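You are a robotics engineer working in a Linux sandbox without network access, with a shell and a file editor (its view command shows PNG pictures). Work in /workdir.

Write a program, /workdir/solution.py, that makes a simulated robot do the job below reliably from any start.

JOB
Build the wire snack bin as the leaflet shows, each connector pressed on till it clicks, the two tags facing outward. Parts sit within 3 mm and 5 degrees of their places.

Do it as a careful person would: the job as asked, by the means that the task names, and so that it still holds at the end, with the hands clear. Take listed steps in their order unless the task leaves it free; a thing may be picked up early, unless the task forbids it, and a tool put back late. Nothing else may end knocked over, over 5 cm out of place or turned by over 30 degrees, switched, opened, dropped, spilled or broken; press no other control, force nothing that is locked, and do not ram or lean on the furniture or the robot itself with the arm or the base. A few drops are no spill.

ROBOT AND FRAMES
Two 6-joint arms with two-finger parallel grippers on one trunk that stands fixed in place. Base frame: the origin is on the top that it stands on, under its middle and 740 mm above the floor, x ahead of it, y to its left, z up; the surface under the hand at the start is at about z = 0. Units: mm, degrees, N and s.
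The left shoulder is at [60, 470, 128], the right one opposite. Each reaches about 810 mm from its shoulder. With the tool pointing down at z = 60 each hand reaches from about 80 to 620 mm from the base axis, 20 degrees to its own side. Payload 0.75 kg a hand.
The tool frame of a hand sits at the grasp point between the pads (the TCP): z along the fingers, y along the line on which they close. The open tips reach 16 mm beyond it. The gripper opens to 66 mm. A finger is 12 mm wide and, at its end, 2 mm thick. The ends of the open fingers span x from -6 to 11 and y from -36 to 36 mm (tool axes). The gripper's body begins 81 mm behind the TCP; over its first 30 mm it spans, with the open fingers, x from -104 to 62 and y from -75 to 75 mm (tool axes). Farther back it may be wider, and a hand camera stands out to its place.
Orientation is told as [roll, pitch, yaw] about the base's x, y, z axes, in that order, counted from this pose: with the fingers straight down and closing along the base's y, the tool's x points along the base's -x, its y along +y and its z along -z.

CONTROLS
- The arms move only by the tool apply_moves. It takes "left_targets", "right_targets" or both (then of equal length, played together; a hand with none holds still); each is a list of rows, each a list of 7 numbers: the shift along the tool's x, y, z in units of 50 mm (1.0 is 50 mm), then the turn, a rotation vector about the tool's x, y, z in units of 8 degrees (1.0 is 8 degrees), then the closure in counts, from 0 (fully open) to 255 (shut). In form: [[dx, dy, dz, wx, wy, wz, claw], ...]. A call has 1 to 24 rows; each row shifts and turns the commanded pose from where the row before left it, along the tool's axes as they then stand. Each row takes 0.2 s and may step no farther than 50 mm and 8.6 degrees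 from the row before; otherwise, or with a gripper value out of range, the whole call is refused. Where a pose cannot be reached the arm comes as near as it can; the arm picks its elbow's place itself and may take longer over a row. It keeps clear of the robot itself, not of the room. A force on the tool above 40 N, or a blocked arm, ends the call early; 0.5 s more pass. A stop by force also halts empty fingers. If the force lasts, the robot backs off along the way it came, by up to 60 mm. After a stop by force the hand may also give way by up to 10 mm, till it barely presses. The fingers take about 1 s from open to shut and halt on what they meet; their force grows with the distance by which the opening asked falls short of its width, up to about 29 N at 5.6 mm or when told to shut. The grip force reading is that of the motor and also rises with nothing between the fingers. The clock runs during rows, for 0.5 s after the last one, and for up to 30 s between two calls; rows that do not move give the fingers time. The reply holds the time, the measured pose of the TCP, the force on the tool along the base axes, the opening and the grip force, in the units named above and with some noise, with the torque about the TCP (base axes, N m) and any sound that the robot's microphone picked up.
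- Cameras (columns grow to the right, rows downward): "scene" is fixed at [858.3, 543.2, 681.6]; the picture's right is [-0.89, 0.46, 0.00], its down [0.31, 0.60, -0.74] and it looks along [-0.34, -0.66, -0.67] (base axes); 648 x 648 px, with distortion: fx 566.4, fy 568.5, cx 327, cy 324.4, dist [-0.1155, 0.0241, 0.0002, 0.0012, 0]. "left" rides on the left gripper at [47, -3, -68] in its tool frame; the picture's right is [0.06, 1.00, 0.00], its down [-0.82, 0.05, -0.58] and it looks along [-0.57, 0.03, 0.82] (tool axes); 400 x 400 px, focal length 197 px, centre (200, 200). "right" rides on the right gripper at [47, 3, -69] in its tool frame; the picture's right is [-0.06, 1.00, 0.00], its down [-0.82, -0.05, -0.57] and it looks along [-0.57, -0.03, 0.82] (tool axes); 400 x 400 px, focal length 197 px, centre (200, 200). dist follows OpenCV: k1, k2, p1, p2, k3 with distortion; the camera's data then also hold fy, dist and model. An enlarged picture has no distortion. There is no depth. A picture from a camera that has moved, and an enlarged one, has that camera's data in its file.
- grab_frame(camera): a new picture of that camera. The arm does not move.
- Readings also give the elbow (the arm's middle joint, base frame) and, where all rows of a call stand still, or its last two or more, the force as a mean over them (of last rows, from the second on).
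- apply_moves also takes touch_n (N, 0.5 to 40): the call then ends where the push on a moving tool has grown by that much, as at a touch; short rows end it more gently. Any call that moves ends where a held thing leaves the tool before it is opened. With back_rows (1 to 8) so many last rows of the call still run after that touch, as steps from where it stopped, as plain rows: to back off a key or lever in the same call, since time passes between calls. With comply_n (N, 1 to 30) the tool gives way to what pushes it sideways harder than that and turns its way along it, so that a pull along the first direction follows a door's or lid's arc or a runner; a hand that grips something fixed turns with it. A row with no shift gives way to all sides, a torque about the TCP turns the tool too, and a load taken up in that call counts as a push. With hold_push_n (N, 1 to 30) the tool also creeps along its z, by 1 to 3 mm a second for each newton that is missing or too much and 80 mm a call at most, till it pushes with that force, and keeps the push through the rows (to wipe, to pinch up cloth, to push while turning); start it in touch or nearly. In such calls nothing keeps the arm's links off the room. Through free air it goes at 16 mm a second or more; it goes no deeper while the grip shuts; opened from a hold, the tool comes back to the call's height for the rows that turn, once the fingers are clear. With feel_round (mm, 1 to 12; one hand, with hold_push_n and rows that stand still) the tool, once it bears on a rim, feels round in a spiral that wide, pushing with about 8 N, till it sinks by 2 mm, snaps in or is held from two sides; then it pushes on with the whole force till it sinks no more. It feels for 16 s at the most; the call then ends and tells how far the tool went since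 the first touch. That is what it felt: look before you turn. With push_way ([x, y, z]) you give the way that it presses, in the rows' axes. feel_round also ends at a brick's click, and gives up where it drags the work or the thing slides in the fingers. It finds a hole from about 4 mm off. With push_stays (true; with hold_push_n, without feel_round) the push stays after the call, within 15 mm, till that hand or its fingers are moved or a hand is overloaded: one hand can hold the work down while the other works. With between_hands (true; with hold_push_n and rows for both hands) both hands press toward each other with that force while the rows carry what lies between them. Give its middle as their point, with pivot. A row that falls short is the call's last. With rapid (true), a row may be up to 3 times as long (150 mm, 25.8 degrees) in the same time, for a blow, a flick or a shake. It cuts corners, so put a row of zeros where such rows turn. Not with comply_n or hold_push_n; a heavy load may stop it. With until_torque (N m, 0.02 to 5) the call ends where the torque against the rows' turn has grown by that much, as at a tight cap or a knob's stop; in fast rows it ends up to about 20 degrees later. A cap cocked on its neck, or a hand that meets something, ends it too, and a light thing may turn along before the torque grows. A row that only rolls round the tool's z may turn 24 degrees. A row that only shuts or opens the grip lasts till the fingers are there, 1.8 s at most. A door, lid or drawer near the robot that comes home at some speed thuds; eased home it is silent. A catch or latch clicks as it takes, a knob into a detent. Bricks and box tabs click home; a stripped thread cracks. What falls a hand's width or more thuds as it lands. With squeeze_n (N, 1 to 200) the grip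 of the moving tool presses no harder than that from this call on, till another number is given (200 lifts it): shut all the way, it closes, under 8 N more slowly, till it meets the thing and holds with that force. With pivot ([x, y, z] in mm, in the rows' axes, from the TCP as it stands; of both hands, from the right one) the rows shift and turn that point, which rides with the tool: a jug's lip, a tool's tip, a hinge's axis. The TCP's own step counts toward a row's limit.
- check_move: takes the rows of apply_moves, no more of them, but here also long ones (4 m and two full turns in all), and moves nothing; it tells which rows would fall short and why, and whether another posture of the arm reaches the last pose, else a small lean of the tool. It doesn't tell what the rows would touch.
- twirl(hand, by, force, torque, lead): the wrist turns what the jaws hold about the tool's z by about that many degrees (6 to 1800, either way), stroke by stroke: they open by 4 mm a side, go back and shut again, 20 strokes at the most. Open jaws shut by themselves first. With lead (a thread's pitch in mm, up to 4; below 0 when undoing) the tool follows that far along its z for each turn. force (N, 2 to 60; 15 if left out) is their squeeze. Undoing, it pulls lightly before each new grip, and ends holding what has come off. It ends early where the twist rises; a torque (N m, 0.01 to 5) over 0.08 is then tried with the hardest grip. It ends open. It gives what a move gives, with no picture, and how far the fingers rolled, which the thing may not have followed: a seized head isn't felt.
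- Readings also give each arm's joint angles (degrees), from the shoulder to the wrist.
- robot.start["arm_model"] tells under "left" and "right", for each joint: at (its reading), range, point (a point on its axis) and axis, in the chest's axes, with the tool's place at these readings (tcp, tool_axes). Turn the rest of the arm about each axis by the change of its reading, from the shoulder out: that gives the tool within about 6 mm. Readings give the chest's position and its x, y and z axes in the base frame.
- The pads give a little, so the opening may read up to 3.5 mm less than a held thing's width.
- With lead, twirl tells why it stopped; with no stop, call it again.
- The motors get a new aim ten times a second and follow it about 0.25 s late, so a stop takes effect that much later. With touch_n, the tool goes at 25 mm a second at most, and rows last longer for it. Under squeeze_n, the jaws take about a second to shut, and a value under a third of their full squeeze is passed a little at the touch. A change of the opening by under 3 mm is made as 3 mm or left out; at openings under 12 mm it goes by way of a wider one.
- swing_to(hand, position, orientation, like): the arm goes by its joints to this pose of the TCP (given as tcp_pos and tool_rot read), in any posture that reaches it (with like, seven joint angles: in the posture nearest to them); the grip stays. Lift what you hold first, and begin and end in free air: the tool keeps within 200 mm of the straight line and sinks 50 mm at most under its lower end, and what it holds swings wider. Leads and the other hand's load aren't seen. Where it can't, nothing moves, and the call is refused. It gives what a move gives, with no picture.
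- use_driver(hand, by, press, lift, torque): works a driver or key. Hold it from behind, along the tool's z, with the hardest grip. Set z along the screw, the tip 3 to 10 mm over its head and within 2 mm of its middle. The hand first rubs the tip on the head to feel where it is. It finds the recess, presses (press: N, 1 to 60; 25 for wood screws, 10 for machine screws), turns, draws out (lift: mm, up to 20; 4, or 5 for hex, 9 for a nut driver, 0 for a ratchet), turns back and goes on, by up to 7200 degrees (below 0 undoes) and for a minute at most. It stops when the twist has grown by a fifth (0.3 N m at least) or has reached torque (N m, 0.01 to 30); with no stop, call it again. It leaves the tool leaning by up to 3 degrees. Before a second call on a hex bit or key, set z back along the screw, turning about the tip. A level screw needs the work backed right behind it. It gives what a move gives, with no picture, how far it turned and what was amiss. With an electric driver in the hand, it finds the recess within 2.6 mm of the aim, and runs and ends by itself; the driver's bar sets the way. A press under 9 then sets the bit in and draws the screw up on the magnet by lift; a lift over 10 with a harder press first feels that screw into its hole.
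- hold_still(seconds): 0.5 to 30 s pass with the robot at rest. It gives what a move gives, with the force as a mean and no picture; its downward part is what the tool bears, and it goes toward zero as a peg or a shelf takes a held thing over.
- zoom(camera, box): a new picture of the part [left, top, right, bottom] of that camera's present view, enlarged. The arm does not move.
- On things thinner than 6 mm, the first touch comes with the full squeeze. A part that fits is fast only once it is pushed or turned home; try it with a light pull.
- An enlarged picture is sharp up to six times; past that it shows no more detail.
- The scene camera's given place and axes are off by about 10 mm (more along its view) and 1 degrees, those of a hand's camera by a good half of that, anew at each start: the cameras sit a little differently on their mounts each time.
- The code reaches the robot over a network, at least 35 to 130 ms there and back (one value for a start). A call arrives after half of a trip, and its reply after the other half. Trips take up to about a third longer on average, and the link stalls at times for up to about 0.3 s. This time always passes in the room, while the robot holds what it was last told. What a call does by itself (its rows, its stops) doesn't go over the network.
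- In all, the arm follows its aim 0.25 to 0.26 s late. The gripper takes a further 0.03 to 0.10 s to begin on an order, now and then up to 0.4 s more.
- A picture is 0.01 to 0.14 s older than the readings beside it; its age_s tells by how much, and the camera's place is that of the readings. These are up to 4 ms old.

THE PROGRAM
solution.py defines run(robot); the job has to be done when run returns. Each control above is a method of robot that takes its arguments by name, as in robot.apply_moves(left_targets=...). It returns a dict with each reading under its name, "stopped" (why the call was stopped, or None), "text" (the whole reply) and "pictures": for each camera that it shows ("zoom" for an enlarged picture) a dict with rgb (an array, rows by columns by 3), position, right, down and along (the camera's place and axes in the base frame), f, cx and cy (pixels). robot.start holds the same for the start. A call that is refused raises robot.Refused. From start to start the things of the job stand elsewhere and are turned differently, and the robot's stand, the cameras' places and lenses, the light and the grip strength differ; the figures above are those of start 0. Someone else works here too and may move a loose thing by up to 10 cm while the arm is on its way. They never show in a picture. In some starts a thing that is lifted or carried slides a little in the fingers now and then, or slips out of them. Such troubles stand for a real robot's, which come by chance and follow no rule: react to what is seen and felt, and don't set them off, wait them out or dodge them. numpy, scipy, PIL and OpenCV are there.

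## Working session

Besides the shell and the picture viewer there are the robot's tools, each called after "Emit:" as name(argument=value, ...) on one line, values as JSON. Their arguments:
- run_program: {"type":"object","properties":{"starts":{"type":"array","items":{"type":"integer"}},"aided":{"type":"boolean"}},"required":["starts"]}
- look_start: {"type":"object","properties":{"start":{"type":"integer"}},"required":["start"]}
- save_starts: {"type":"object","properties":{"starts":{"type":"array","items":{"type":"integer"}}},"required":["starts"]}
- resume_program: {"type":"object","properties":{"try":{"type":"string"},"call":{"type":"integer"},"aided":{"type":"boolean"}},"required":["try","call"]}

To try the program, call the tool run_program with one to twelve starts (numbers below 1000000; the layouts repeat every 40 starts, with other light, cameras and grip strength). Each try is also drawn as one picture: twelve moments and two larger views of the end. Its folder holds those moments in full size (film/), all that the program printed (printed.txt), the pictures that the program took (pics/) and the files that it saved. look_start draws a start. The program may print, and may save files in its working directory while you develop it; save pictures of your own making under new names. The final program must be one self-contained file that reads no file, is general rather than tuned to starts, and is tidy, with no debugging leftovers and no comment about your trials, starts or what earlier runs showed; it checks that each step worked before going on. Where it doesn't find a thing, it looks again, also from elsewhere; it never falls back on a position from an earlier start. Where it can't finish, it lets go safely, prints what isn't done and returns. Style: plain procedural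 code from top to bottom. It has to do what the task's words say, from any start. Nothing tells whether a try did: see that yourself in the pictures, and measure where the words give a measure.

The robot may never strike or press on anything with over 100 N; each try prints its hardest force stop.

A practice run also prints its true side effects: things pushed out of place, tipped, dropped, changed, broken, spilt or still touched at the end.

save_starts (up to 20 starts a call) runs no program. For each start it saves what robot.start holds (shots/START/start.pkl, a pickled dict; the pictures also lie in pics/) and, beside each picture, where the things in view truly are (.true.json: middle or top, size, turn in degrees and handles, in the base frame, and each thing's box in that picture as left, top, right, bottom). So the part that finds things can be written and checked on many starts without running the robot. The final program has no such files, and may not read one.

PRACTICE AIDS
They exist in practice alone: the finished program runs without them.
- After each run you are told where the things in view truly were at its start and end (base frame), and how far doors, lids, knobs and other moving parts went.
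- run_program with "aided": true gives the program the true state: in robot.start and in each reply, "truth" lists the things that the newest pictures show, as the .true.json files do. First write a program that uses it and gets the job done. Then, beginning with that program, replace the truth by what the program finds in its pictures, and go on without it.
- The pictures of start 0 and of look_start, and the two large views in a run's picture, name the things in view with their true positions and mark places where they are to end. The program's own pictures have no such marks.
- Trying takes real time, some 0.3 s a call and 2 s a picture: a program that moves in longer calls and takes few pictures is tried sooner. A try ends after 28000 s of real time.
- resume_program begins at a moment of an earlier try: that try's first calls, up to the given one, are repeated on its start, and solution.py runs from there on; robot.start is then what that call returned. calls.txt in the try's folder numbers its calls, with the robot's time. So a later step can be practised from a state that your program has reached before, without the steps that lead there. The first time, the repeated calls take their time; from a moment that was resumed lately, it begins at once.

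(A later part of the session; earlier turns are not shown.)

View /workdir/tmp/a.png

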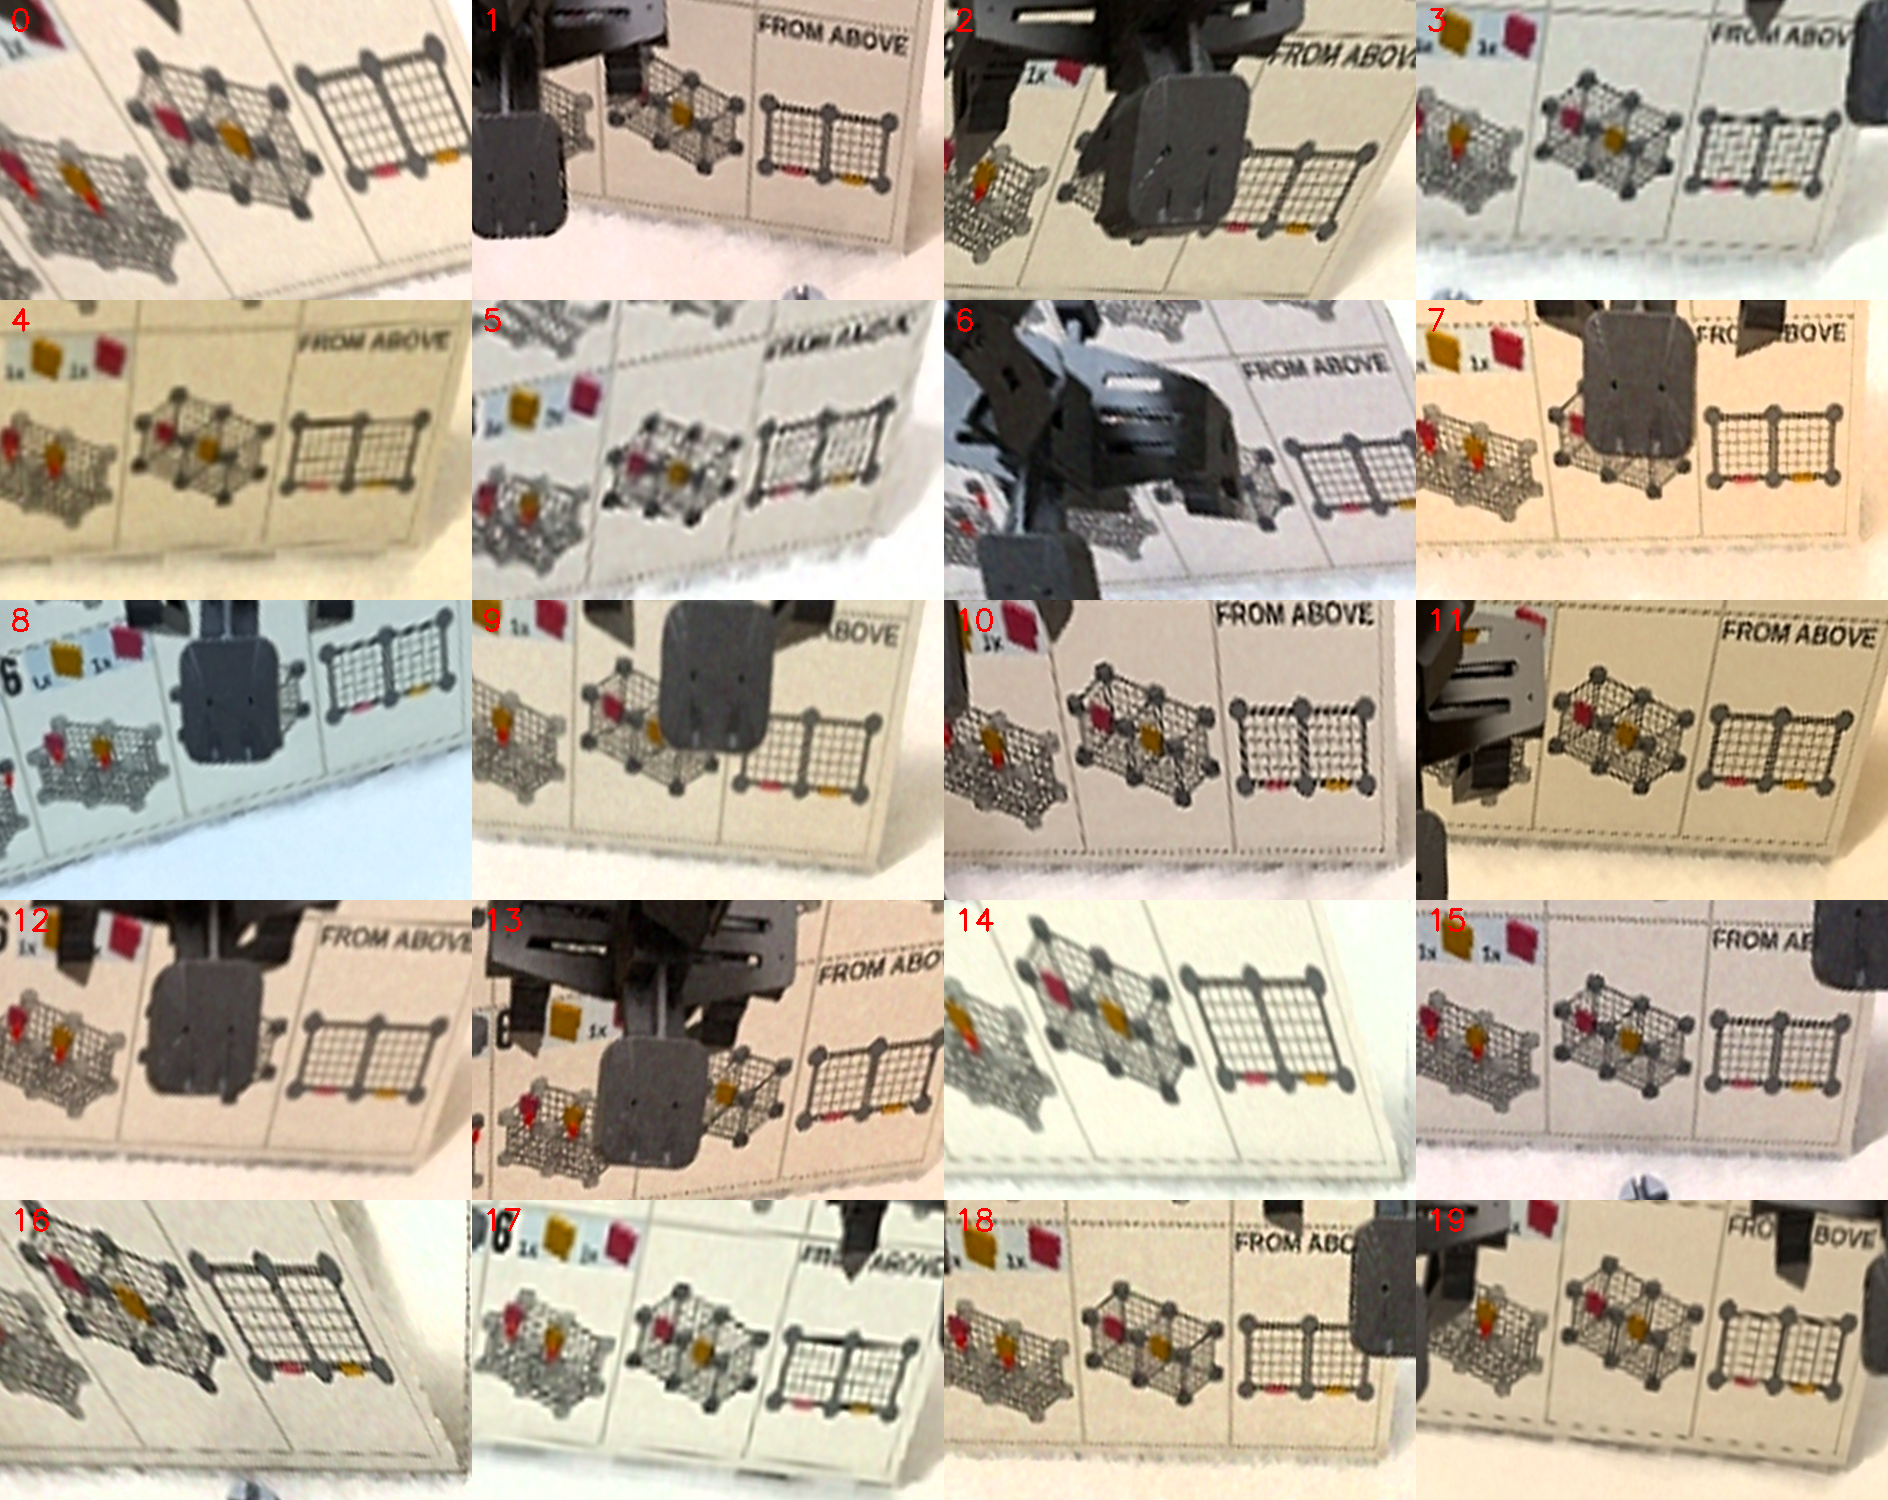

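```bash
mkdir -p /workdir/src /workdir/exp; cd /workdir; cat > src/a_geom.py <<'EOF'
import math
from types import SimpleNamespace

import cv2
import numpy as np
from scipy import ndimage
from scipy.spatial.transform import Rotation

# ------------------------------------------------------------------ poses

EX, EY, EZ = np.eye(3)
TOOL_DOWN = np.diag([-1.0, 1.0, -1.0])


def unit(v):
    v = np.asarray(v, float)
    return v / np.linalg.norm(v, axis=-1, keepdims=True)


def rot(axis, degrees):
    return turn(np.asarray(axis, float) * math.radians(degrees))


def turn(vector):
    """Rotation matrix of a rotation vector in radians."""
    return cv2.Rodrigues(np.array(vector, float))[0]


def turn_vector(R):
    return Rotation.from_matrix(R).as_rotvec()


def pose(R=np.eye(3), p=(0, 0, 0)):
    T = np.eye(4)
    T[:3, :3] = R
    T[:3, 3] = p
    return T


def shift(x=0.0, y=0.0, z=0.0):
    return pose(p=(x, y, z))


def inverse(T):
    return pose(T[:3, :3].T, -T[:3, :3].T @ T[:3, 3])


def carry(T, points):
    return np.asarray(points, float) @ T[:3, :3].T + T[:3, 3]


def nudge(step):
    """Pose of a step: shift in mm, then rotation vector in radians."""
    return pose(turn(step[3:]), step[:3])


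def step_of(T):
    return np.concatenate([T[:3, 3], turn_vector(T[:3, :3])])


def apart(A, B):
    """Distance (mm) and angle (degrees) between two poses."""
    step = step_of(inverse(A) @ B)
    return np.linalg.norm(step[:3]), math.degrees(np.linalg.norm(step[3:]))


def blend(A, B, share):
    step = turn_vector(A[:3, :3].T @ B[:3, :3])
    return pose(A[:3, :3] @ turn(step * share), A[:3, 3] + share * (B[:3, 3] - A[:3, 3]))


def heading(T):
    return math.degrees(math.atan2(T[1, 0], T[0, 0]))


# ------------------------------------------------------------------ the arms' build

SIDES = ("left", "right")
SIGN = {"left": -1.0, "right": 1.0}
SHOULDER = {"left": np.array([60.0, 470.0, 128.2]), "right": np.array([60.0, -470.0, 128.2])}
UPPER_ARM = np.array([60.0, 0.0, 300.0])
FOREARM, HAND = 300.0, 199.7
JOINT_LOW = np.array([-175.0, -104.0, 2.0, -175.0, -105.0, -175.0])
JOINT_HIGH = np.array([175.0, 70.0, 178.0, 175.0, 126.0, 175.0])


def other(side):
    return "left" if side == "right" else "right"


def about_y(degrees):
    c, s = math.cos(math.radians(degrees)), math.sin(math.radians(degrees))
    return np.array([[c, 0, s], [0, 1, 0], [-s, 0, c]])


def about_z(degrees):
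    c, s = math.cos(math.radians(degrees)), math.sin(math.radians(degrees))
    return np.array([[c, -s, 0], [s, c, 0], [0, 0, 1]])


def chain(side, q):
    """Tool pose, and a point and the axis of each joint, at the joint angles q."""
    s = SIGN[side]
    waist = about_z(s * q[0])
    elbow = SHOULDER[side] + waist @ about_y(q[1]) @ UPPER_ARM
    forearm = waist @ about_y(q[1] + q[2])
    wrist = elbow + FOREARM * forearm[:, 2]
    rolled = forearm @ about_z(s * q[3])
    R = rolled @ about_y(q[4]) @ about_z(s * q[5])
    points = np.array([SHOULDER[side], SHOULDER[side], elbow, wrist, wrist, wrist])
    axes = np.array([s * EZ, waist[:, 1], waist[:, 1], s * forearm[:, 2], rolled[:, 1], s * R[:, 2]])
    return pose(R, wrist + HAND * R[:, 2]), points, axes


def forward(side, q):
    return chain(side, q)[0]


def jacobian(side, q):
    """Motion of the TCP (base axes; mm, radians) for a radian of each joint."""
    T, points, axes = chain(side, q)
    return np.vstack([np.cross(axes, T[:3, 3] - points).T, axes.T])


def joints_for(side, T, like=None):
    """Joint angles for a tool pose, elbow up; None where it is too far."""
    s = SIGN[side]
    w = T[:3, 3] - HAND * T[:3, 2] - SHOULDER[side]
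    out, upper = math.hypot(w[0], w[1]), math.hypot(UPPER_ARM[0], UPPER_ARM[2])
    far = math.hypot(out, w[2])
    cosine = (far * far - upper * upper - FOREARM * FOREARM) / (2 * upper * FOREARM)
    if abs(cosine) > 1:
        return None
    bend, kink = math.acos(cosine), math.atan2(UPPER_ARM[0], UPPER_ARM[2])
    lean = math.atan2(out, w[2]) - math.atan2(FOREARM * math.sin(bend), upper + FOREARM * cosine)
    waist, shoulder, elbow = np.degrees([math.atan2(w[1], w[0]), lean - kink, bend + kink])
    M = (about_z(waist) @ about_y(shoulder + elbow)).T @ T[:3, :3]
    roll, pitch, spin = np.degrees([math.atan2(M[1, 2], M[0, 2]), math.acos(min(1, max(-1, M[2, 2]))),
                                    math.atan2(M[2, 1], -M[2, 0])])
    q = np.array([s * waist, shoulder, elbow, s * roll, pitch, s * spin])
    if like is not None:
        q[[3, 5]] += 360 * np.round((like[[3, 5]] - q[[3, 5]]) / 360)
    return q
EOF
cat > exp/devlog.py <<'EOF'

# ---- development logging
import pickle, time as _time, os as _os
LOG = []
_pic_no = [0]
_logf = open('log.txt', 'w')
def log(*a):
    print(*[np.round(x, 2).tolist() if isinstance(x, np.ndarray) else (round(x, 2) if isinstance(x, float) else x) for x in a], file=_logf, flush=True)
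class Logged:
    def __init__(self, robot):
        self.r = robot; self.start = robot.start; self.Refused = robot.Refused; self.n = 0
        LOG.append(('start', {}, self.strip(robot.start)))
    def strip(self, r):
        d = {k: v for k, v in r.items() if k != 'pictures'}
        d['pictures'] = {c: {k: v for k, v in p.items() if k != 'rgb'} for c, p in r.get('pictures', {}).items()}
        return d
    def __getattr__(self, name):
        f = getattr(self.r, name)
        def call(**k):
            r = f(**k)
            self.n += 1
            LOG.append((name, k, self.strip(r)))
            return r
        return call
def save_log():
    pickle.dump(LOG, open('log.pkl', 'wb'))
EOF
cat > exp/mini.py <<'EOF'

def read_pose(r, side):
    return pose(Rotation.from_euler('xyz', r[side + '_tool_rot'], degrees=True).as_matrix() @ TOOL_DOWN, r[side + '_tcp_pos'])
CMD = {}; CLAW = {'left': 0, 'right': 0}; LAST = {}
def init(robot):
    for s in SIDES: CMD[s] = read_pose(robot.start, s)
    LAST.update(robot.start)
def rows_to(side, poses):
    rows = []; T = CMD[side]
    for G in poses:
        d, a = apart(T, G); n = max(1, math.ceil(max(d / 40, a / 7.5)))
        T0 = T
        for i in range(1, n + 1):
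            N = blend(T0, G, i / n); st = step_of(inverse(T) @ N)
            rows.append([*(st[:3] / 50), *(np.degrees(st[3:]) / 8), CLAW[side]]); T = N
    CMD[side] = T
    return [[float(x) for x in r] for r in rows]
def go(robot, side, *poses, rest=2, **k):
    rows = rows_to(side, poses) + [[0]*6 + [CLAW[side]]] * rest
    for i in range(0, len(rows), 24):
        r = robot.apply_moves(**{side + '_targets': rows[i:i + 24]}, **k)
        LAST.update(r)
        LOG[-1][2]['cmd'] = CMD[side].copy() if i + 24 >= len(rows) else None
        if r['stopped']:
            log('STOPPED', r['stopped']); CMD[side] = read_pose(r, side); break
    return r
def goj(robot, side, G, **k):
    q0 = joints_for(side, CMD[side]); q1 = joints_for(side, G)
    n = max(1, math.ceil(np.abs(q1 - q0).max() / 5))
    return go(robot, side, *[forward(side, q0 + (q1 - q0) * i / n) for i in range(1, n + 1)], **k)
def tool(p, head, tilt, spin=0):
    return pose(about_z(head) @ about_y(-tilt) @ TOOL_DOWN @ about_z(spin), p)
def ok(side, T):
    q = joints_for(side, T)
    return q is not None and (q > JOINT_LOW + 3).all() and (q < JOINT_HIGH - 3).all() and q[2] > 30 and q[4] > 15
def zoom_at(robot, side, P, half):
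    T = read_pose(LAST, side)
    cam = CAM[side]
    c = carry(inverse(T @ cam), P); u = 200 + 197 * c[:2] / c[2]; h = max(34, 197 * half / np.linalg.norm(c))
    u = np.clip(u, h, 400 - h)
    return robot.zoom(camera=side, box=[int(u[0] - h), int(u[1] - h), int(u[0] + h), int(u[1] + h)])
CAM = {}
def init_cam(robot):
    for s in SIDES:
        p = robot.start['pictures'][s]
        CAM[s] = inverse(read_pose(robot.start, s)) @ pose(np.array([p['right'], p['down'], p['along']]).T, p['position'])
EOF
cat > exp/e1.py <<'EOF'

def run(robot):
    robot = Logged(robot); init(robot); init_cam(robot)
    rng = np.random.default_rng(1)
    truth = robot.start['truth']
    F = np.array([t for t in truth if 'floor' in t['name']][0]['centre'])
    try:
        for s in SIDES:
            up = CMD[s].copy(); up[2, 3] = 290
            go(robot, s, up)
            goj(robot, s, tool([380, -SIGN[s] * 520, 290], 0, 0))
        robot.grab_frame(camera='scene')
        for s in SIDES:
            n = 0
            while n < 40:
                head = SIGN[s] * rng.uniform(-20, 120); tilt = rng.uniform(-5, 40); spin = rng.uniform(-50, 50)
                T = tool([0, 0, 0], head, tilt, spin)
                look = (T @ CAM[s])[:3, 2]
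                if look[2] > -0.4: continue
                dist = rng.uniform(170, 380)
                T[:3, 3] = F + rng.normal(0, 40, 3) * [1, 1, 0] - look * dist
                if not ok(s, T) or T[2, 3] < 160 or T[2,3] > 330 or T[0, 3] < 350: continue
                q = joints_for(s, T)
                if abs(q[3]) > 80 or abs(q[5]) > 140: continue
                q0 = joints_for(s, CMD[s])
                path = [forward(s, q0 + (q - q0) * a) for a in np.linspace(0, 1, 12)]
                if min(P[2, 3] for P in path) < 158 or min(P[0, 3] for P in path) < 340: continue
                goj(robot, s, T, rest=3); n += 1
                robot.grab_frame(camera=s)
                zoom_at(robot, s, F, 130)
            up = CMD[s].copy(); up[2, 3] = max(up[2, 3], 230)
            if ok(s, up): go(robot, s, up)
            goj(robot, s, tool([380, -SIGN[s] * 520, 290], 0, 0))
    finally:
        save_log()
EOF
cat src/a_geom.py exp/devlog.py exp/mini.py exp/e1.py > solution.py
python3 -c "
from solution import *
import pickle
d=pickle.load(open('shots/0/start.pkl','rb'))
for s in SIDES:
    q=np.delete(d['arm_model'][s]['at'],2); T=forward(s,q); print(apart(T,read_pose(d,s)), joints_for(s,T)-q)
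"; rm -f log.txt
```

```text
(np.float64(0.3684882252920012), 0.04285531693029223) [ 7.10542736e-15 -1.77635684e-14  2.13162821e-14 -3.12250226e-17
  0.00000000e+00  7.10542736e-15]
(np.float64(0.5173943942993035), 0.07396059958525511) [ 0.00000000e+00  2.48689958e-14 -5.68434189e-14  1.12410081e-15
  2.84217094e-14  0.00000000e+00]
```

Emit:
run_program(starts=[18,7,5], aided=true)

```text
start 18: the program ran to its end; ended at 306 s after 250 calls; force stops 0; side effects: none; picture: runs/005_start18/film.png
truly, at the start (base frame, mm): wire bin floor middle [515.0, -6.0, 10.0], turned -113.0 degrees; wire grid middle [598.0, -281.0, 67.0], turned 87.0 degrees; wire grid middle [561.0, -279.0, 67.0], turned 87.0 degrees; wire grid middle [524.0, -277.0, 67.0], turned 87.0 degrees; wire grid middle [487.0, -274.0, 67.0], turned 87.0 degrees; wire grid middle [450.0, -272.0, 67.0], turned 87.0 degrees; wire grid middle [413.0, -270.0, 67.0], turned 87.0 degrees; wire grid middle [376.0, -268.0, 67.0], turned 87.0 degrees; sweet tag middle [375.0, 355.0, 36.0], turned 90.0 degrees; salty tag middle [375.0, 265.0, 36.0], turned 90.0 degrees; slotted connector middle [581.0, 234.0, 19.0], turned -106.0 degrees; slotted connector middle [575.0, 350.0, 19.0], turned 115.0 degrees; slotted connector middle [505.0, 270.0, 19.0], turned 140.0 degrees; slotted connector middle [505.0, 350.0, 19.0], turned 165.0 degrees; slotted connector middle [435.0, 270.0, 19.0], turned -170.0 degrees; slotted connector middle [435.0, 350.0, 19.0], turned -145.0 degrees
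truly, at the end (base frame, mm): wire bin floor middle [515.0, -6.0, 10.0], turned -113.0 degrees; wire grid middle [598.0, -281.0, 67.0], turned 87.0 degrees; wire grid middle [561.0, -279.0, 67.0], turned 87.0 degrees; wire grid middle [524.0, -277.0, 67.0], turned 87.0 degrees; wire grid middle [487.0, -274.0, 67.0], turned 87.0 degrees; wire grid middle [450.0, -272.0, 67.0], turned 87.0 degrees; wire grid middle [413.0, -270.0, 67.0], turned 87.0 degrees; wire grid middle [376.0, -268.0, 67.0], turned 87.0 degrees; sweet tag middle [375.0, 355.0, 36.0], turned 90.0 degrees; salty tag middle [375.0, 265.0, 36.0], turned 90.0 degrees; slotted connector middle [581.0, 234.0, 19.0], turned -106.0 degrees; slotted connector middle [575.0, 350.0, 19.0], turned 115.0 degrees; slotted connector middle [505.0, 270.0, 19.0], turned 140.0 degrees; slotted connector middle [505.0, 350.0, 19.0], turned 165.0 degrees; slotted connector middle [435.0, 270.0, 19.0], turned -170.0 degrees; slotted connector middle [435.0, 350.0, 19.0], turned -145.0 degrees

start 7: the program crashed; ended at 6 s after 3 calls; force stops 0; side effects: none; picture: runs/005_start7/film.png
truly, at the start (base frame, mm): wire bin floor middle [478.0, 51.0, 10.0], turned -162.0 degrees; wire grid middle [589.0, -199.0, 67.0], turned 89.0 degrees; wire grid middle [552.0, -198.0, 67.0], turned 89.0 degrees; wire grid middle [515.0, -197.0, 67.0], turned 89.0 degrees; wire grid middle [478.0, -197.0, 67.0], turned 89.0 degrees; wire grid middle [441.0, -196.0, 67.0], turned 89.0 degrees; wire grid middle [404.0, -196.0, 67.0], turned 89.0 degrees; wire grid middle [367.0, -195.0, 67.0], turned 89.0 degrees; sweet tag middle [375.0, 355.0, 36.0], turned 90.0 degrees; salty tag middle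 [420.0, 418.0, 6.0], turned 6.0 degrees; slotted connector middle [585.0, 231.0, 19.0], turned -86.0 degrees; slotted connector middle [352.0, 237.0, 19.0], turned 134.0 degrees; slotted connector middle [504.0, 232.0, 19.0], turned 107.0 degrees; slotted connector middle [502.0, 329.0, 19.0], turned 79.0 degrees; slotted connector middle [424.0, 274.0, 19.0], turned 20.0 degrees; slotted connector middle [435.0, 350.0, 19.0], turned -145.0 degrees
truly, at the end (base frame, mm): wire bin floor middle [478.0, 51.0, 10.0], turned -162.0 degrees; wire grid middle [589.0, -199.0, 67.0], turned 89.0 degrees; wire grid middle [552.0, -198.0, 67.0], turned 89.0 degrees; wire grid middle [515.0, -197.0, 67.0], turned 89.0 degrees; wire grid middle [478.0, -197.0, 67.0], turned 89.0 degrees; wire grid middle [441.0, -196.0, 67.0], turned 89.0 degrees; wire grid middle [404.0, -196.0, 67.0], turned 89.0 degrees; wire grid middle [367.0, -195.0, 67.0], turned 89.0 degrees; sweet tag middle [375.0, 355.0, 36.0], turned 90.0 degrees; salty tag middle [420.0, 418.0, 6.0], turned 6.0 degrees; slotted connector middle [585.0, 231.0, 19.0], turned -86.0 degrees; slotted connector middle [352.0, 237.0, 19.0], turned 134.0 degrees; slotted connector middle [504.0, 232.0, 19.0], turned 107.0 degrees; slotted connector middle [502.0, 329.0, 19.0], turned 79.0 degrees; slotted connector middle [424.0, 274.0, 19.0], turned 20.0 degrees; slotted connector middle [435.0, 350.0, 19.0], turned -145.0 degrees
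Traceback (most recent call last):
  File "solution.py", line 226, in run
    goj(robot, s, tool([380, -SIGN[s] * 520, 290], 0, 0))
    ~~~^^^^^^^^^^^^^^^^^^^^^^^^^^^^^^^^^^^^^^^^^^^^^^^^^^
  File "solution.py", line 198, in goj
    n = max(1, math.ceil(np.abs(q1 - q0).max() / 5))
                                ~~~^~~~
TypeError: unsupported operand type(s) for -: 'float' and 'NoneType'

start 5: the program ran to its end; ended at 306 s after 252 calls; force stops 0; side effects: none; picture: runs/005_start5/film.png
truly, at the start (base frame, mm): wire bin floor middle [518.0, 65.0, 10.0], turned -93.0 degrees; wire grid middle [624.0, -240.0, 67.0], turned 100.0 degrees; wire grid middle [587.0, -247.0, 67.0], turned 100.0 degrees; wire grid middle [551.0, -253.0, 67.0], turned 100.0 degrees; wire grid middle [514.0, -259.0, 67.0], turned 100.0 degrees; wire grid middle [478.0, -266.0, 67.0], turned 100.0 degrees; wire grid middle [441.0, -272.0, 67.0], turned 100.0 degrees; wire grid middle [405.0, -278.0, 67.0], turned 100.0 degrees; sweet tag middle [421.0, 400.0, 36.0], turned 94.0 degrees; salty tag middle [449.0, 351.0, 14.0], turned -83.0 degrees; slotted connector middle [645.0, 348.0, 19.0], turned 57.0 degrees; slotted connector middle [621.0, 408.0, 19.0], turned 119.0 degrees; slotted connector middle [556.0, 324.0, 19.0], turned 144.0 degrees; slotted connector middle [539.0, 445.0, 19.0], turned -105.0 degrees; slotted connector middle [487.0, 319.0, 19.0], turned -167.0 degrees; slotted connector middle [481.0, 399.0, 19.0], turned -141.0 degrees
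truly, at the end (base frame, mm): wire bin floor middle [518.0, 65.0, 10.0], turned -93.0 degrees; wire grid middle [624.0, -240.0, 67.0], turned 100.0 degrees; wire grid middle [587.0, -247.0, 67.0], turned 100.0 degrees; wire grid middle [551.0, -253.0, 67.0], turned 100.0 degrees; wire grid middle [514.0, -259.0, 67.0], turned 100.0 degrees; wire grid middle [478.0, -266.0, 67.0], turned 100.0 degrees; wire grid middle [441.0, -272.0, 67.0], turned 100.0 degrees; wire grid middle [405.0, -278.0, 67.0], turned 100.0 degrees; sweet tag middle [421.0, 400.0, 36.0], turned 94.0 degrees; salty tag middle [449.0, 351.0, 14.0], turned -83.0 degrees; slotted connector middle [645.0, 348.0, 19.0], turned 57.0 degrees; slotted connector middle [621.0, 408.0, 19.0], turned 119.0 degrees; slotted connector middle [556.0, 324.0, 19.0], turned 144.0 degrees; slotted connector middle [539.0, 445.0, 19.0], turned -105.0 degrees; slotted connector middle [487.0, 319.0, 19.0], turned -167.0 degrees; slotted connector middle [481.0, 399.0, 19.0], turned -141.0 degrees
```

```bash
cd /workdir; cat > tmp/mont.py <<'EOF'
import cv2, numpy as np, sys, glob
def mont(files, cols, size=400, out='tmp/a.png', label=True):
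    ims=[]
    for f in files:
        im=cv2.imread(f) if isinstance(f,str) else f
        im=cv2.resize(im,(size,size),interpolation=cv2.INTER_AREA if im.shape[0]>size else cv2.INTER_CUBIC)
        if label and isinstance(f,str): cv2.putText(im,f.split('/')[-1][:-4],(5,18),0,.6,(0,0,255),2)
        ims.append(im)
    while len(ims)%cols: ims.append(np.zeros_like(ims[0]))
    cv2.imwrite(out,np.vstack([np.hstack(ims[i:i+cols]) for i in range(0,len(ims),cols)]))
if __name__=='__main__':
    d=sys.argv[1]; cols=int(sys.argv[2]); size=int(sys.argv[3])
    mont([sorted(glob.glob(f'{d}/pics/{int(i):03d}_*.png'))[0] for i in sys.argv[4:]],cols,size)
EOF
ls runs/005_start18 runs/005_start18/pics | head -20; python3 tmp/mont.py runs/005_start18 4 400 2 3 4 5 6 7 90 91
```

```text
runs/005_start18:
calls.txt
film
film.png
log.pkl
log.txt
pics
printed.txt
solution.py

runs/005_start18/pics:
000_left.json
000_left.png
000_right.json
000_right.png
000_scene.json
000_scene.png
006_scene.json
006_scene.png
008_left.jsonTraceback (most recent call last):
  File "/workdir/tmp/mont.py", line 13, in <module>
    mont([sorted(glob.glob(f'{d}/pics/{int(i):03d}_*.png'))[0] for i in sys.argv[4:]],cols,size)
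          ~~~~~~~~~~~~~~~~~~~~~~~~~~~~~~~~~~~~~~~~~~~~~~~~~^^^
IndexError: list index out of range
```

View /workdir/tmp/a.png

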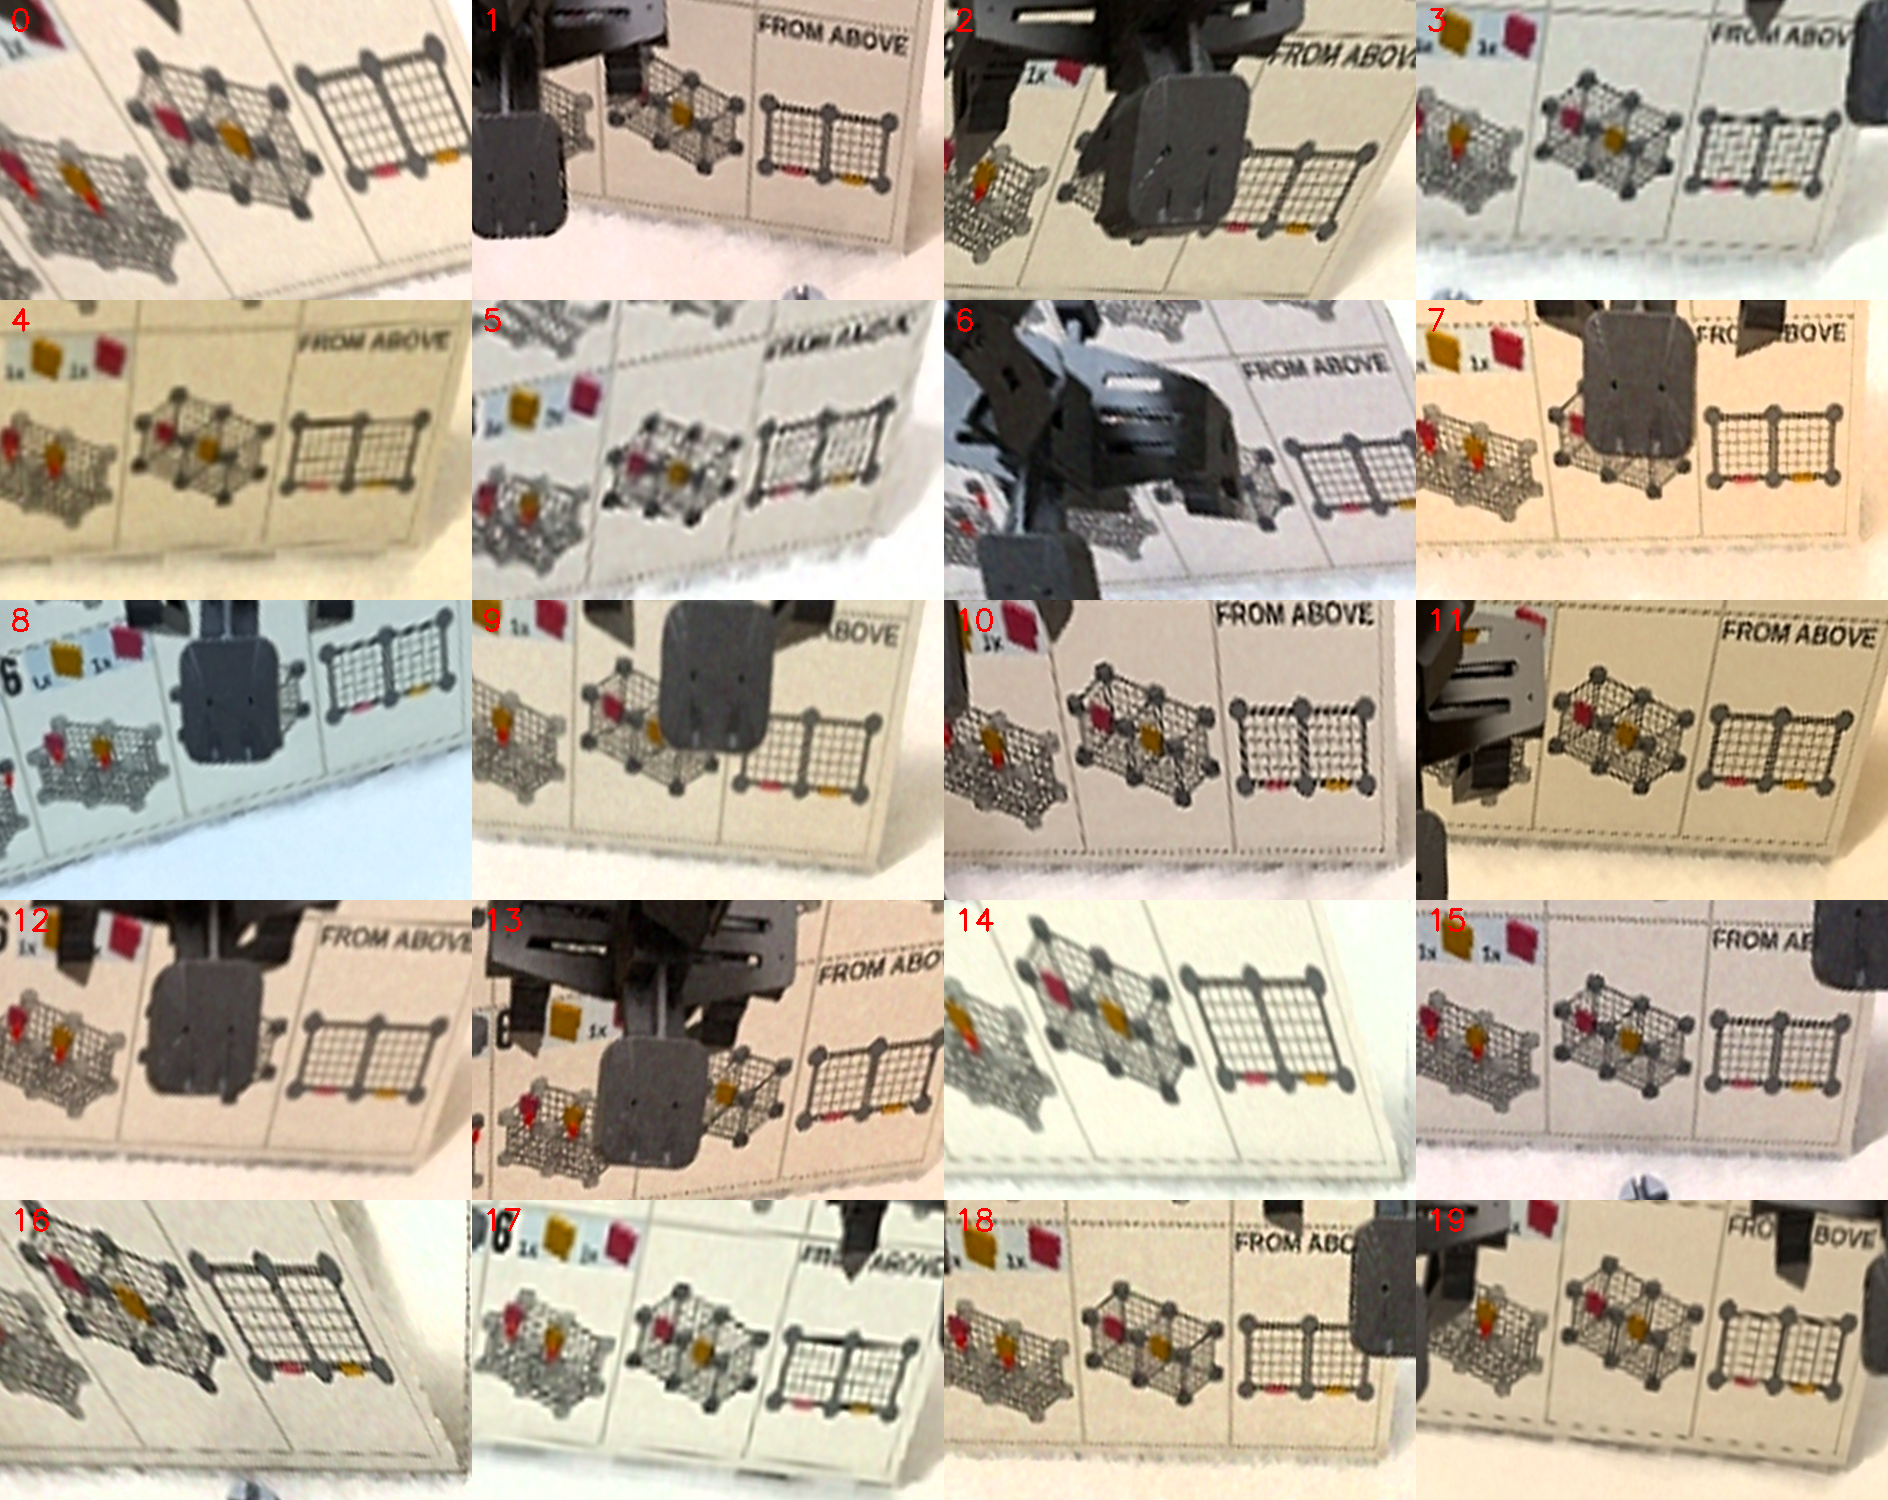

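```bash
cd /workdir; python3 tmp/mont.py runs/005_start18 4 400 8 9 11 12 14 15 17 18 && echo ok; cat runs/005_start18/pics/009_zoom.json
```

```text
{"position": [386.0, 337.1, 260.7], "right": [0.9066, 0.4059, -0.1155], "down": [0.3279, -0.5056, 0.798], "along": [0.2655, -0.7613, -0.5915], "f": 679.2, "cx": 191.4, "cy": 179.3, "age_s": 0.116}Traceback (most recent call last):
  File "/workdir/tmp/mont.py", line 13, in <module>
    mont([sorted(glob.glob(f'{d}/pics/{int(i):03d}_*.png'))[0] for i in sys.argv[4:]],cols,size)
          ~~~~~~~~~~~~~~~~~~~~~~~~~~~~~~~~~~~~~~~~~~~~~~~~~^^^
IndexError: list index out of range
```

View /workdir/tmp/a.png

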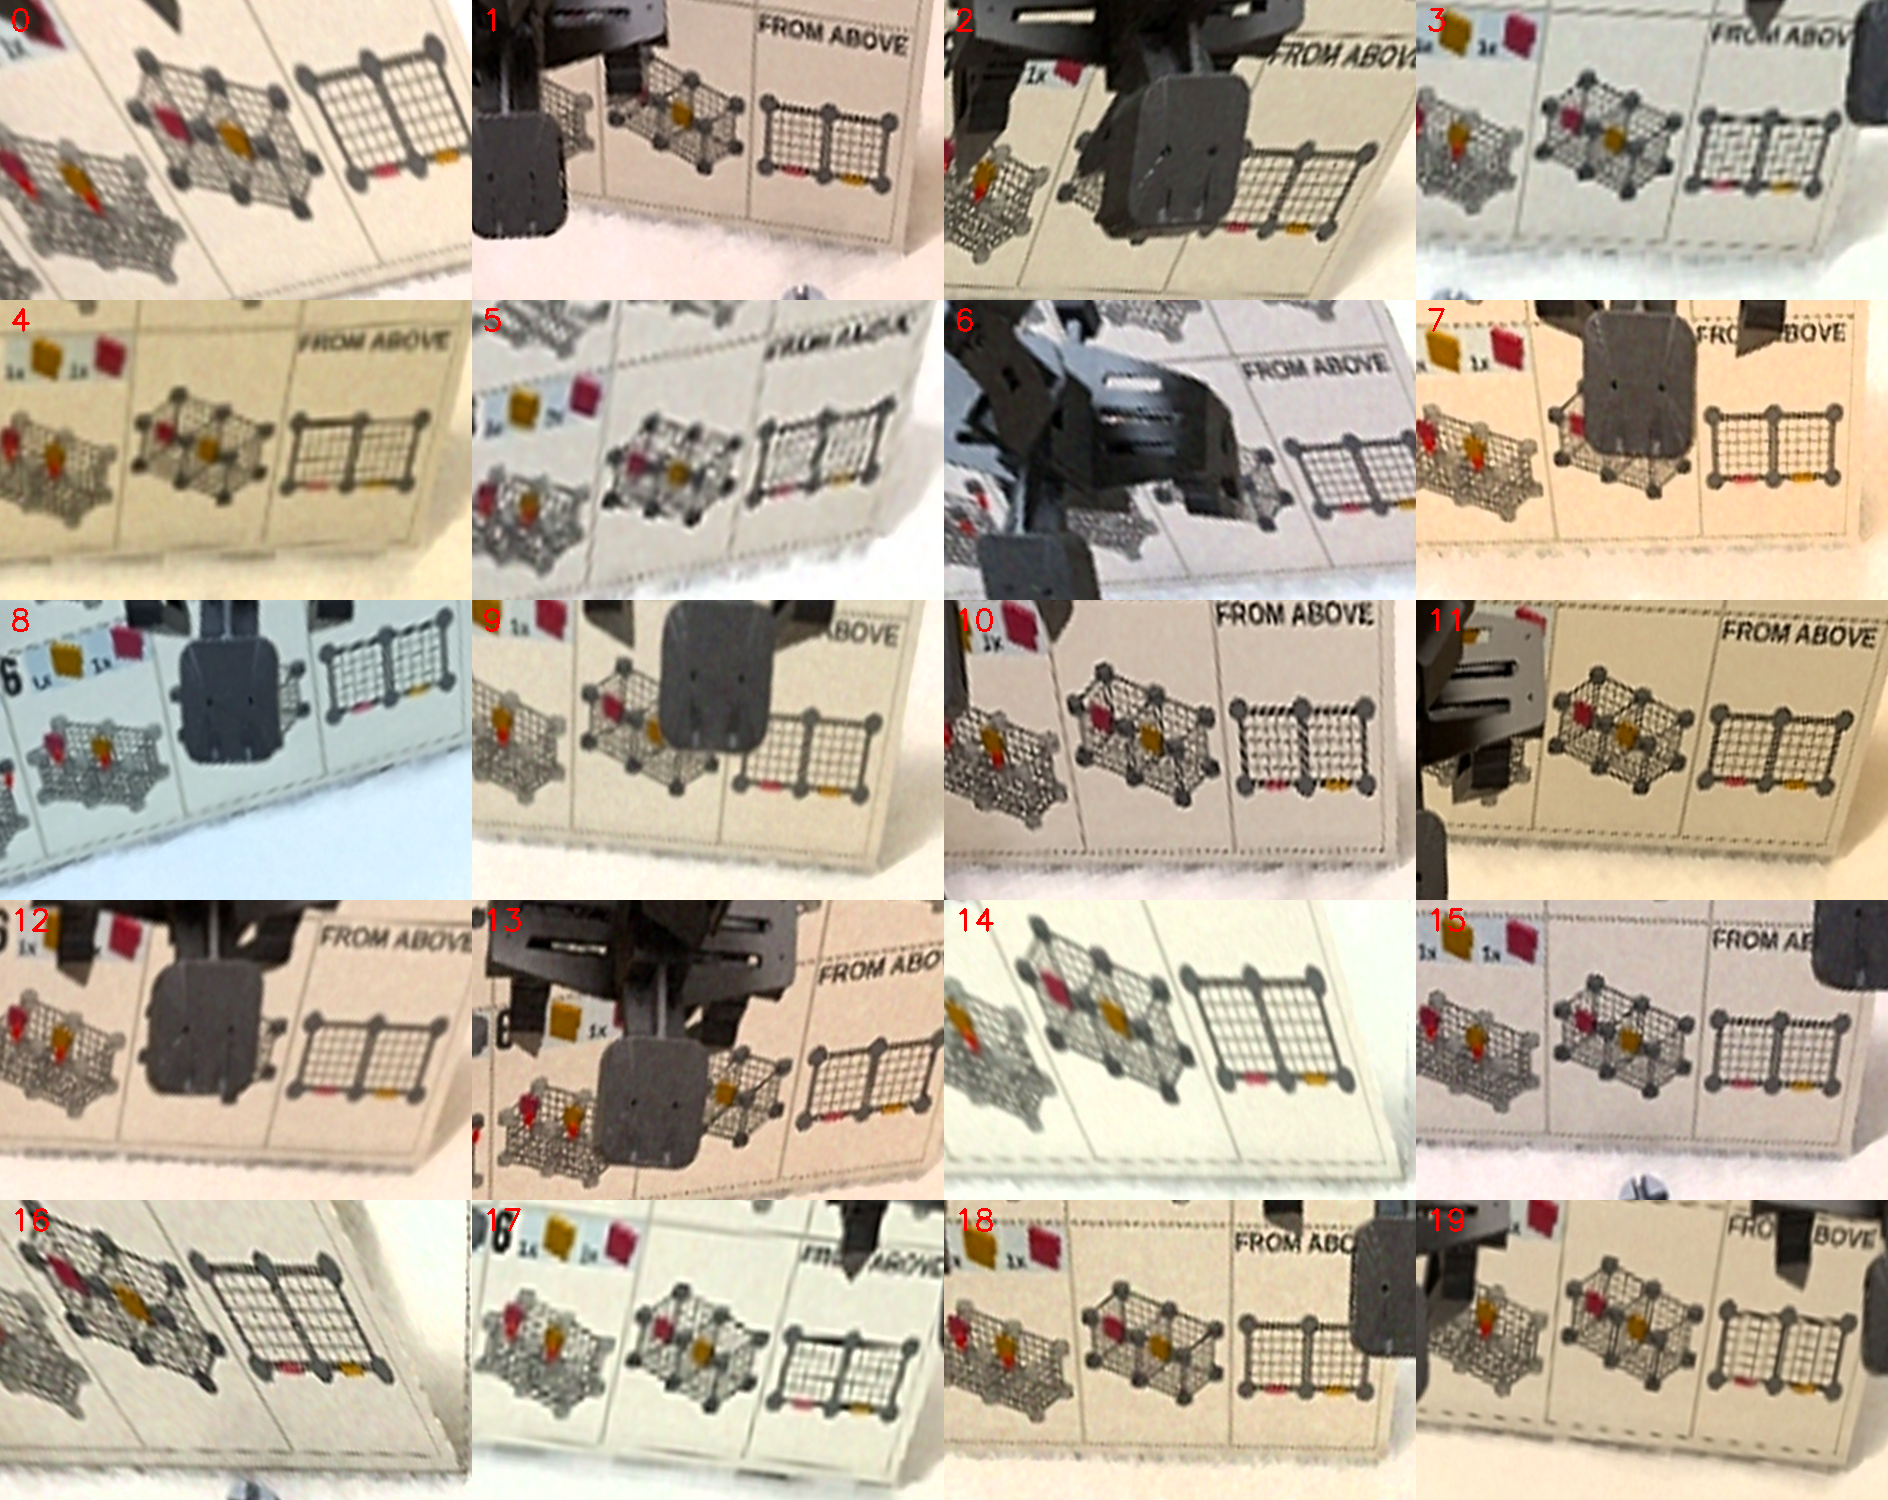

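```bash
cd /workdir; rm tmp/a.png; sed -i "s|mont(\[sorted(glob.glob(f'{d}/pics/{int(i):03d}_\*.png'))\[0\] for i in sys.argv\[4:\]\],cols,size)|import os; os.path.exists('tmp/a.png') and os.remove('tmp/a.png'); mont([f for i in sys.argv[4:] for f in sorted(glob.glob(f'{d}/pics/{int(i):03d}_*.png'))],cols,size)|" tmp/mont.py; python3 tmp/mont.py runs/005_start18 4 400 $(seq 8 19) && echo ok
```

```text
ok
```

View /workdir/tmp/a.png

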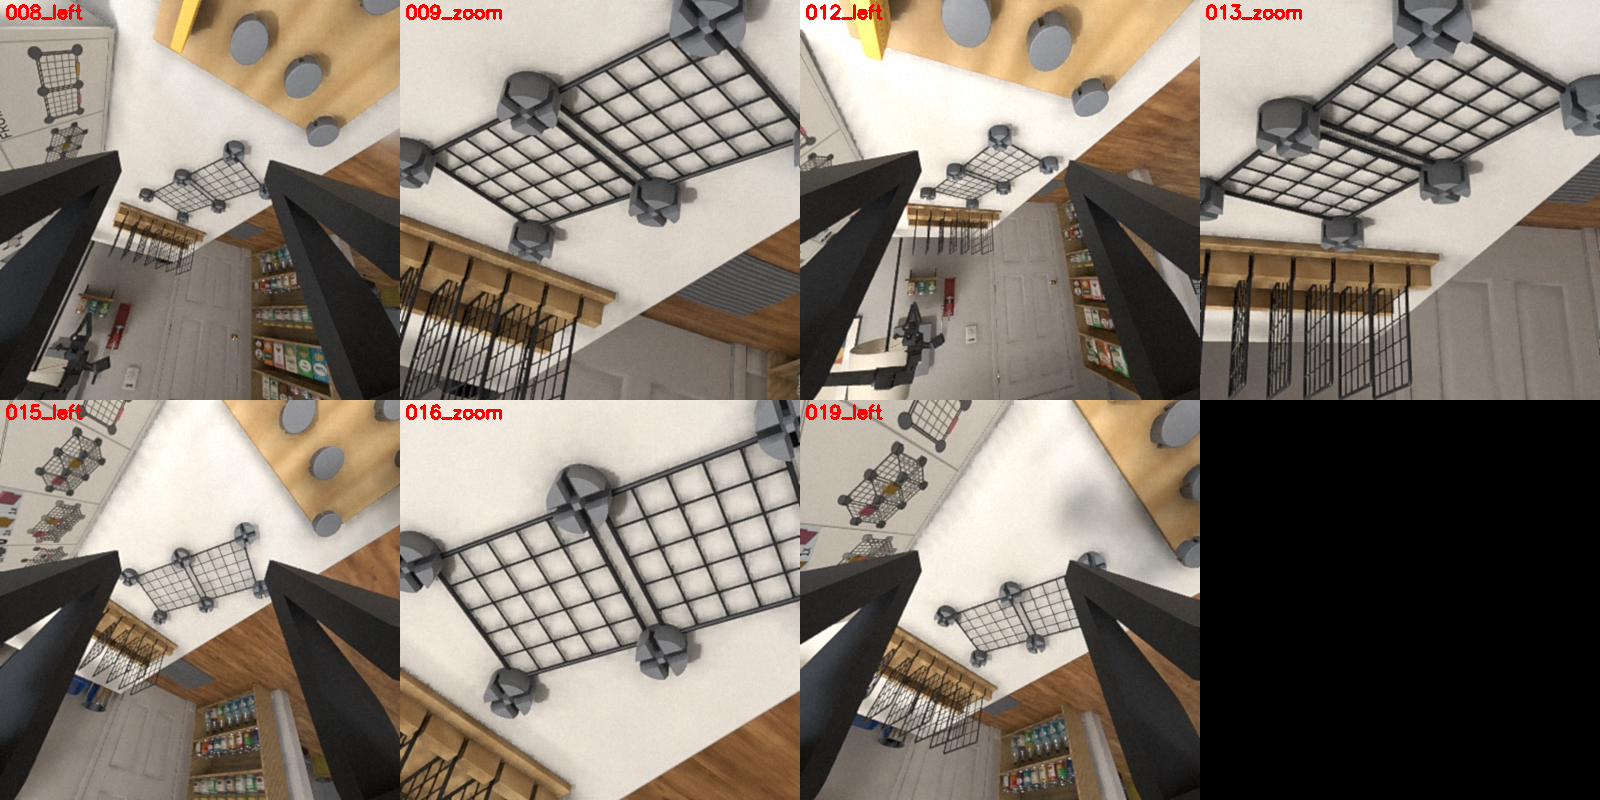

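```bash
cd /workdir; cat > tmp/t1.py <<'EOF'
import pickle,sys
exec(open('src/a_geom.py').read()); exec(open('exp/mini.py').read())
sys.path.insert(0,'tmp'); from mont import mont
ims=[]
for s in range(10):
    d=pickle.load(open(f'shots/{s}/start.pkl','rb'))
    out=[]
    for side in SIDES:
        p=d['pictures'][side]
        C=inverse(read_pose(d,side))@pose(np.array([p['right'],p['down'],p['along']]).T,p['position'])
        out+=[np.round(C[:3,3],1),np.round(np.degrees(turn_vector(C[:3,:3])),1),p['f'],p['cx'],p['cy'],'dist' in p]
    print(s,*out)
    if s<8: ims.append(d['pictures']['left']['rgb'][:,:,::-1].copy())
mont(ims,4,400)
EOF
python3 tmp/t1.py
```

```text
0 [ 47.   -2.3 -67.7] [-28.1 -26.4  83.6] 197.0 200.0 200.0 False [ 47.4   2.5 -68.2] [-26.8 -28.6  90.1] 197.0 200.0 200.0 False
1 [ 47.9  -2.9 -67.4] [-28.1 -26.5  83.7] 197.0 200.0 200.0 False [ 46.7   2.4 -67.8] [-27.  -28.5  90.3] 197.0 200.0 200.0 False
2 [ 47.4  -3.3 -67.5] [-28.1 -26.5  83.6] 197.0 200.0 200.0 False [ 46.6   3.1 -68.2] [-26.9 -28.5  90.1] 197.0 200.0 200.0 False
3 [ 46.8  -2.3 -67.4] [-28.1 -26.4  83.6] 197.0 200.0 200.0 False [ 47.3   2.6 -67.9] [-26.9 -28.5  90.2] 197.0 200.0 200.0 False
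4 [ 46.7  -3.4 -67.6] [-28.2 -26.4  83.7] 197.0 200.0 200.0 False [ 47.    3.2 -68.2] [-26.9 -28.4  90.2] 197.0 200.0 200.0 False
5 [ 46.6  -3.1 -67.7] [-28.1 -26.3  83.6] 197.0 200.0 200.0 False [ 47.4   3.1 -68.1] [-26.9 -28.4  90.2] 197.0 200.0 200.0 False
6 [ 46.7  -2.2 -67.9] [-28.  -26.3  83.7] 197.0 200.0 200.0 False [ 47.1   2.5 -68.1] [-26.8 -28.4  90.2] 197.0 200.0 200.0 False
7 [ 46.5  -3.1 -67.8] [-28.1 -26.5  83.6] 197.0 200.0 200.0 False [ 47.2   3.1 -68.2] [-27.  -28.6  90.2] 197.0 200.0 200.0 False
8 [ 47.5  -2.7 -67.6] [-28.1 -26.5  83.7] 197.0 200.0 200.0 False [ 46.6   2.6 -68.1] [-26.9 -28.6  90.3] 197.0 200.0 200.0 False
9 [ 47.6  -3.5 -67.2] [-28.1 -26.5  83.6] 197.0 200.0 200.0 False [ 46.7   3.2 -67.9] [-27.  -28.6  90.2] 197.0 200.0 200.0 False
```

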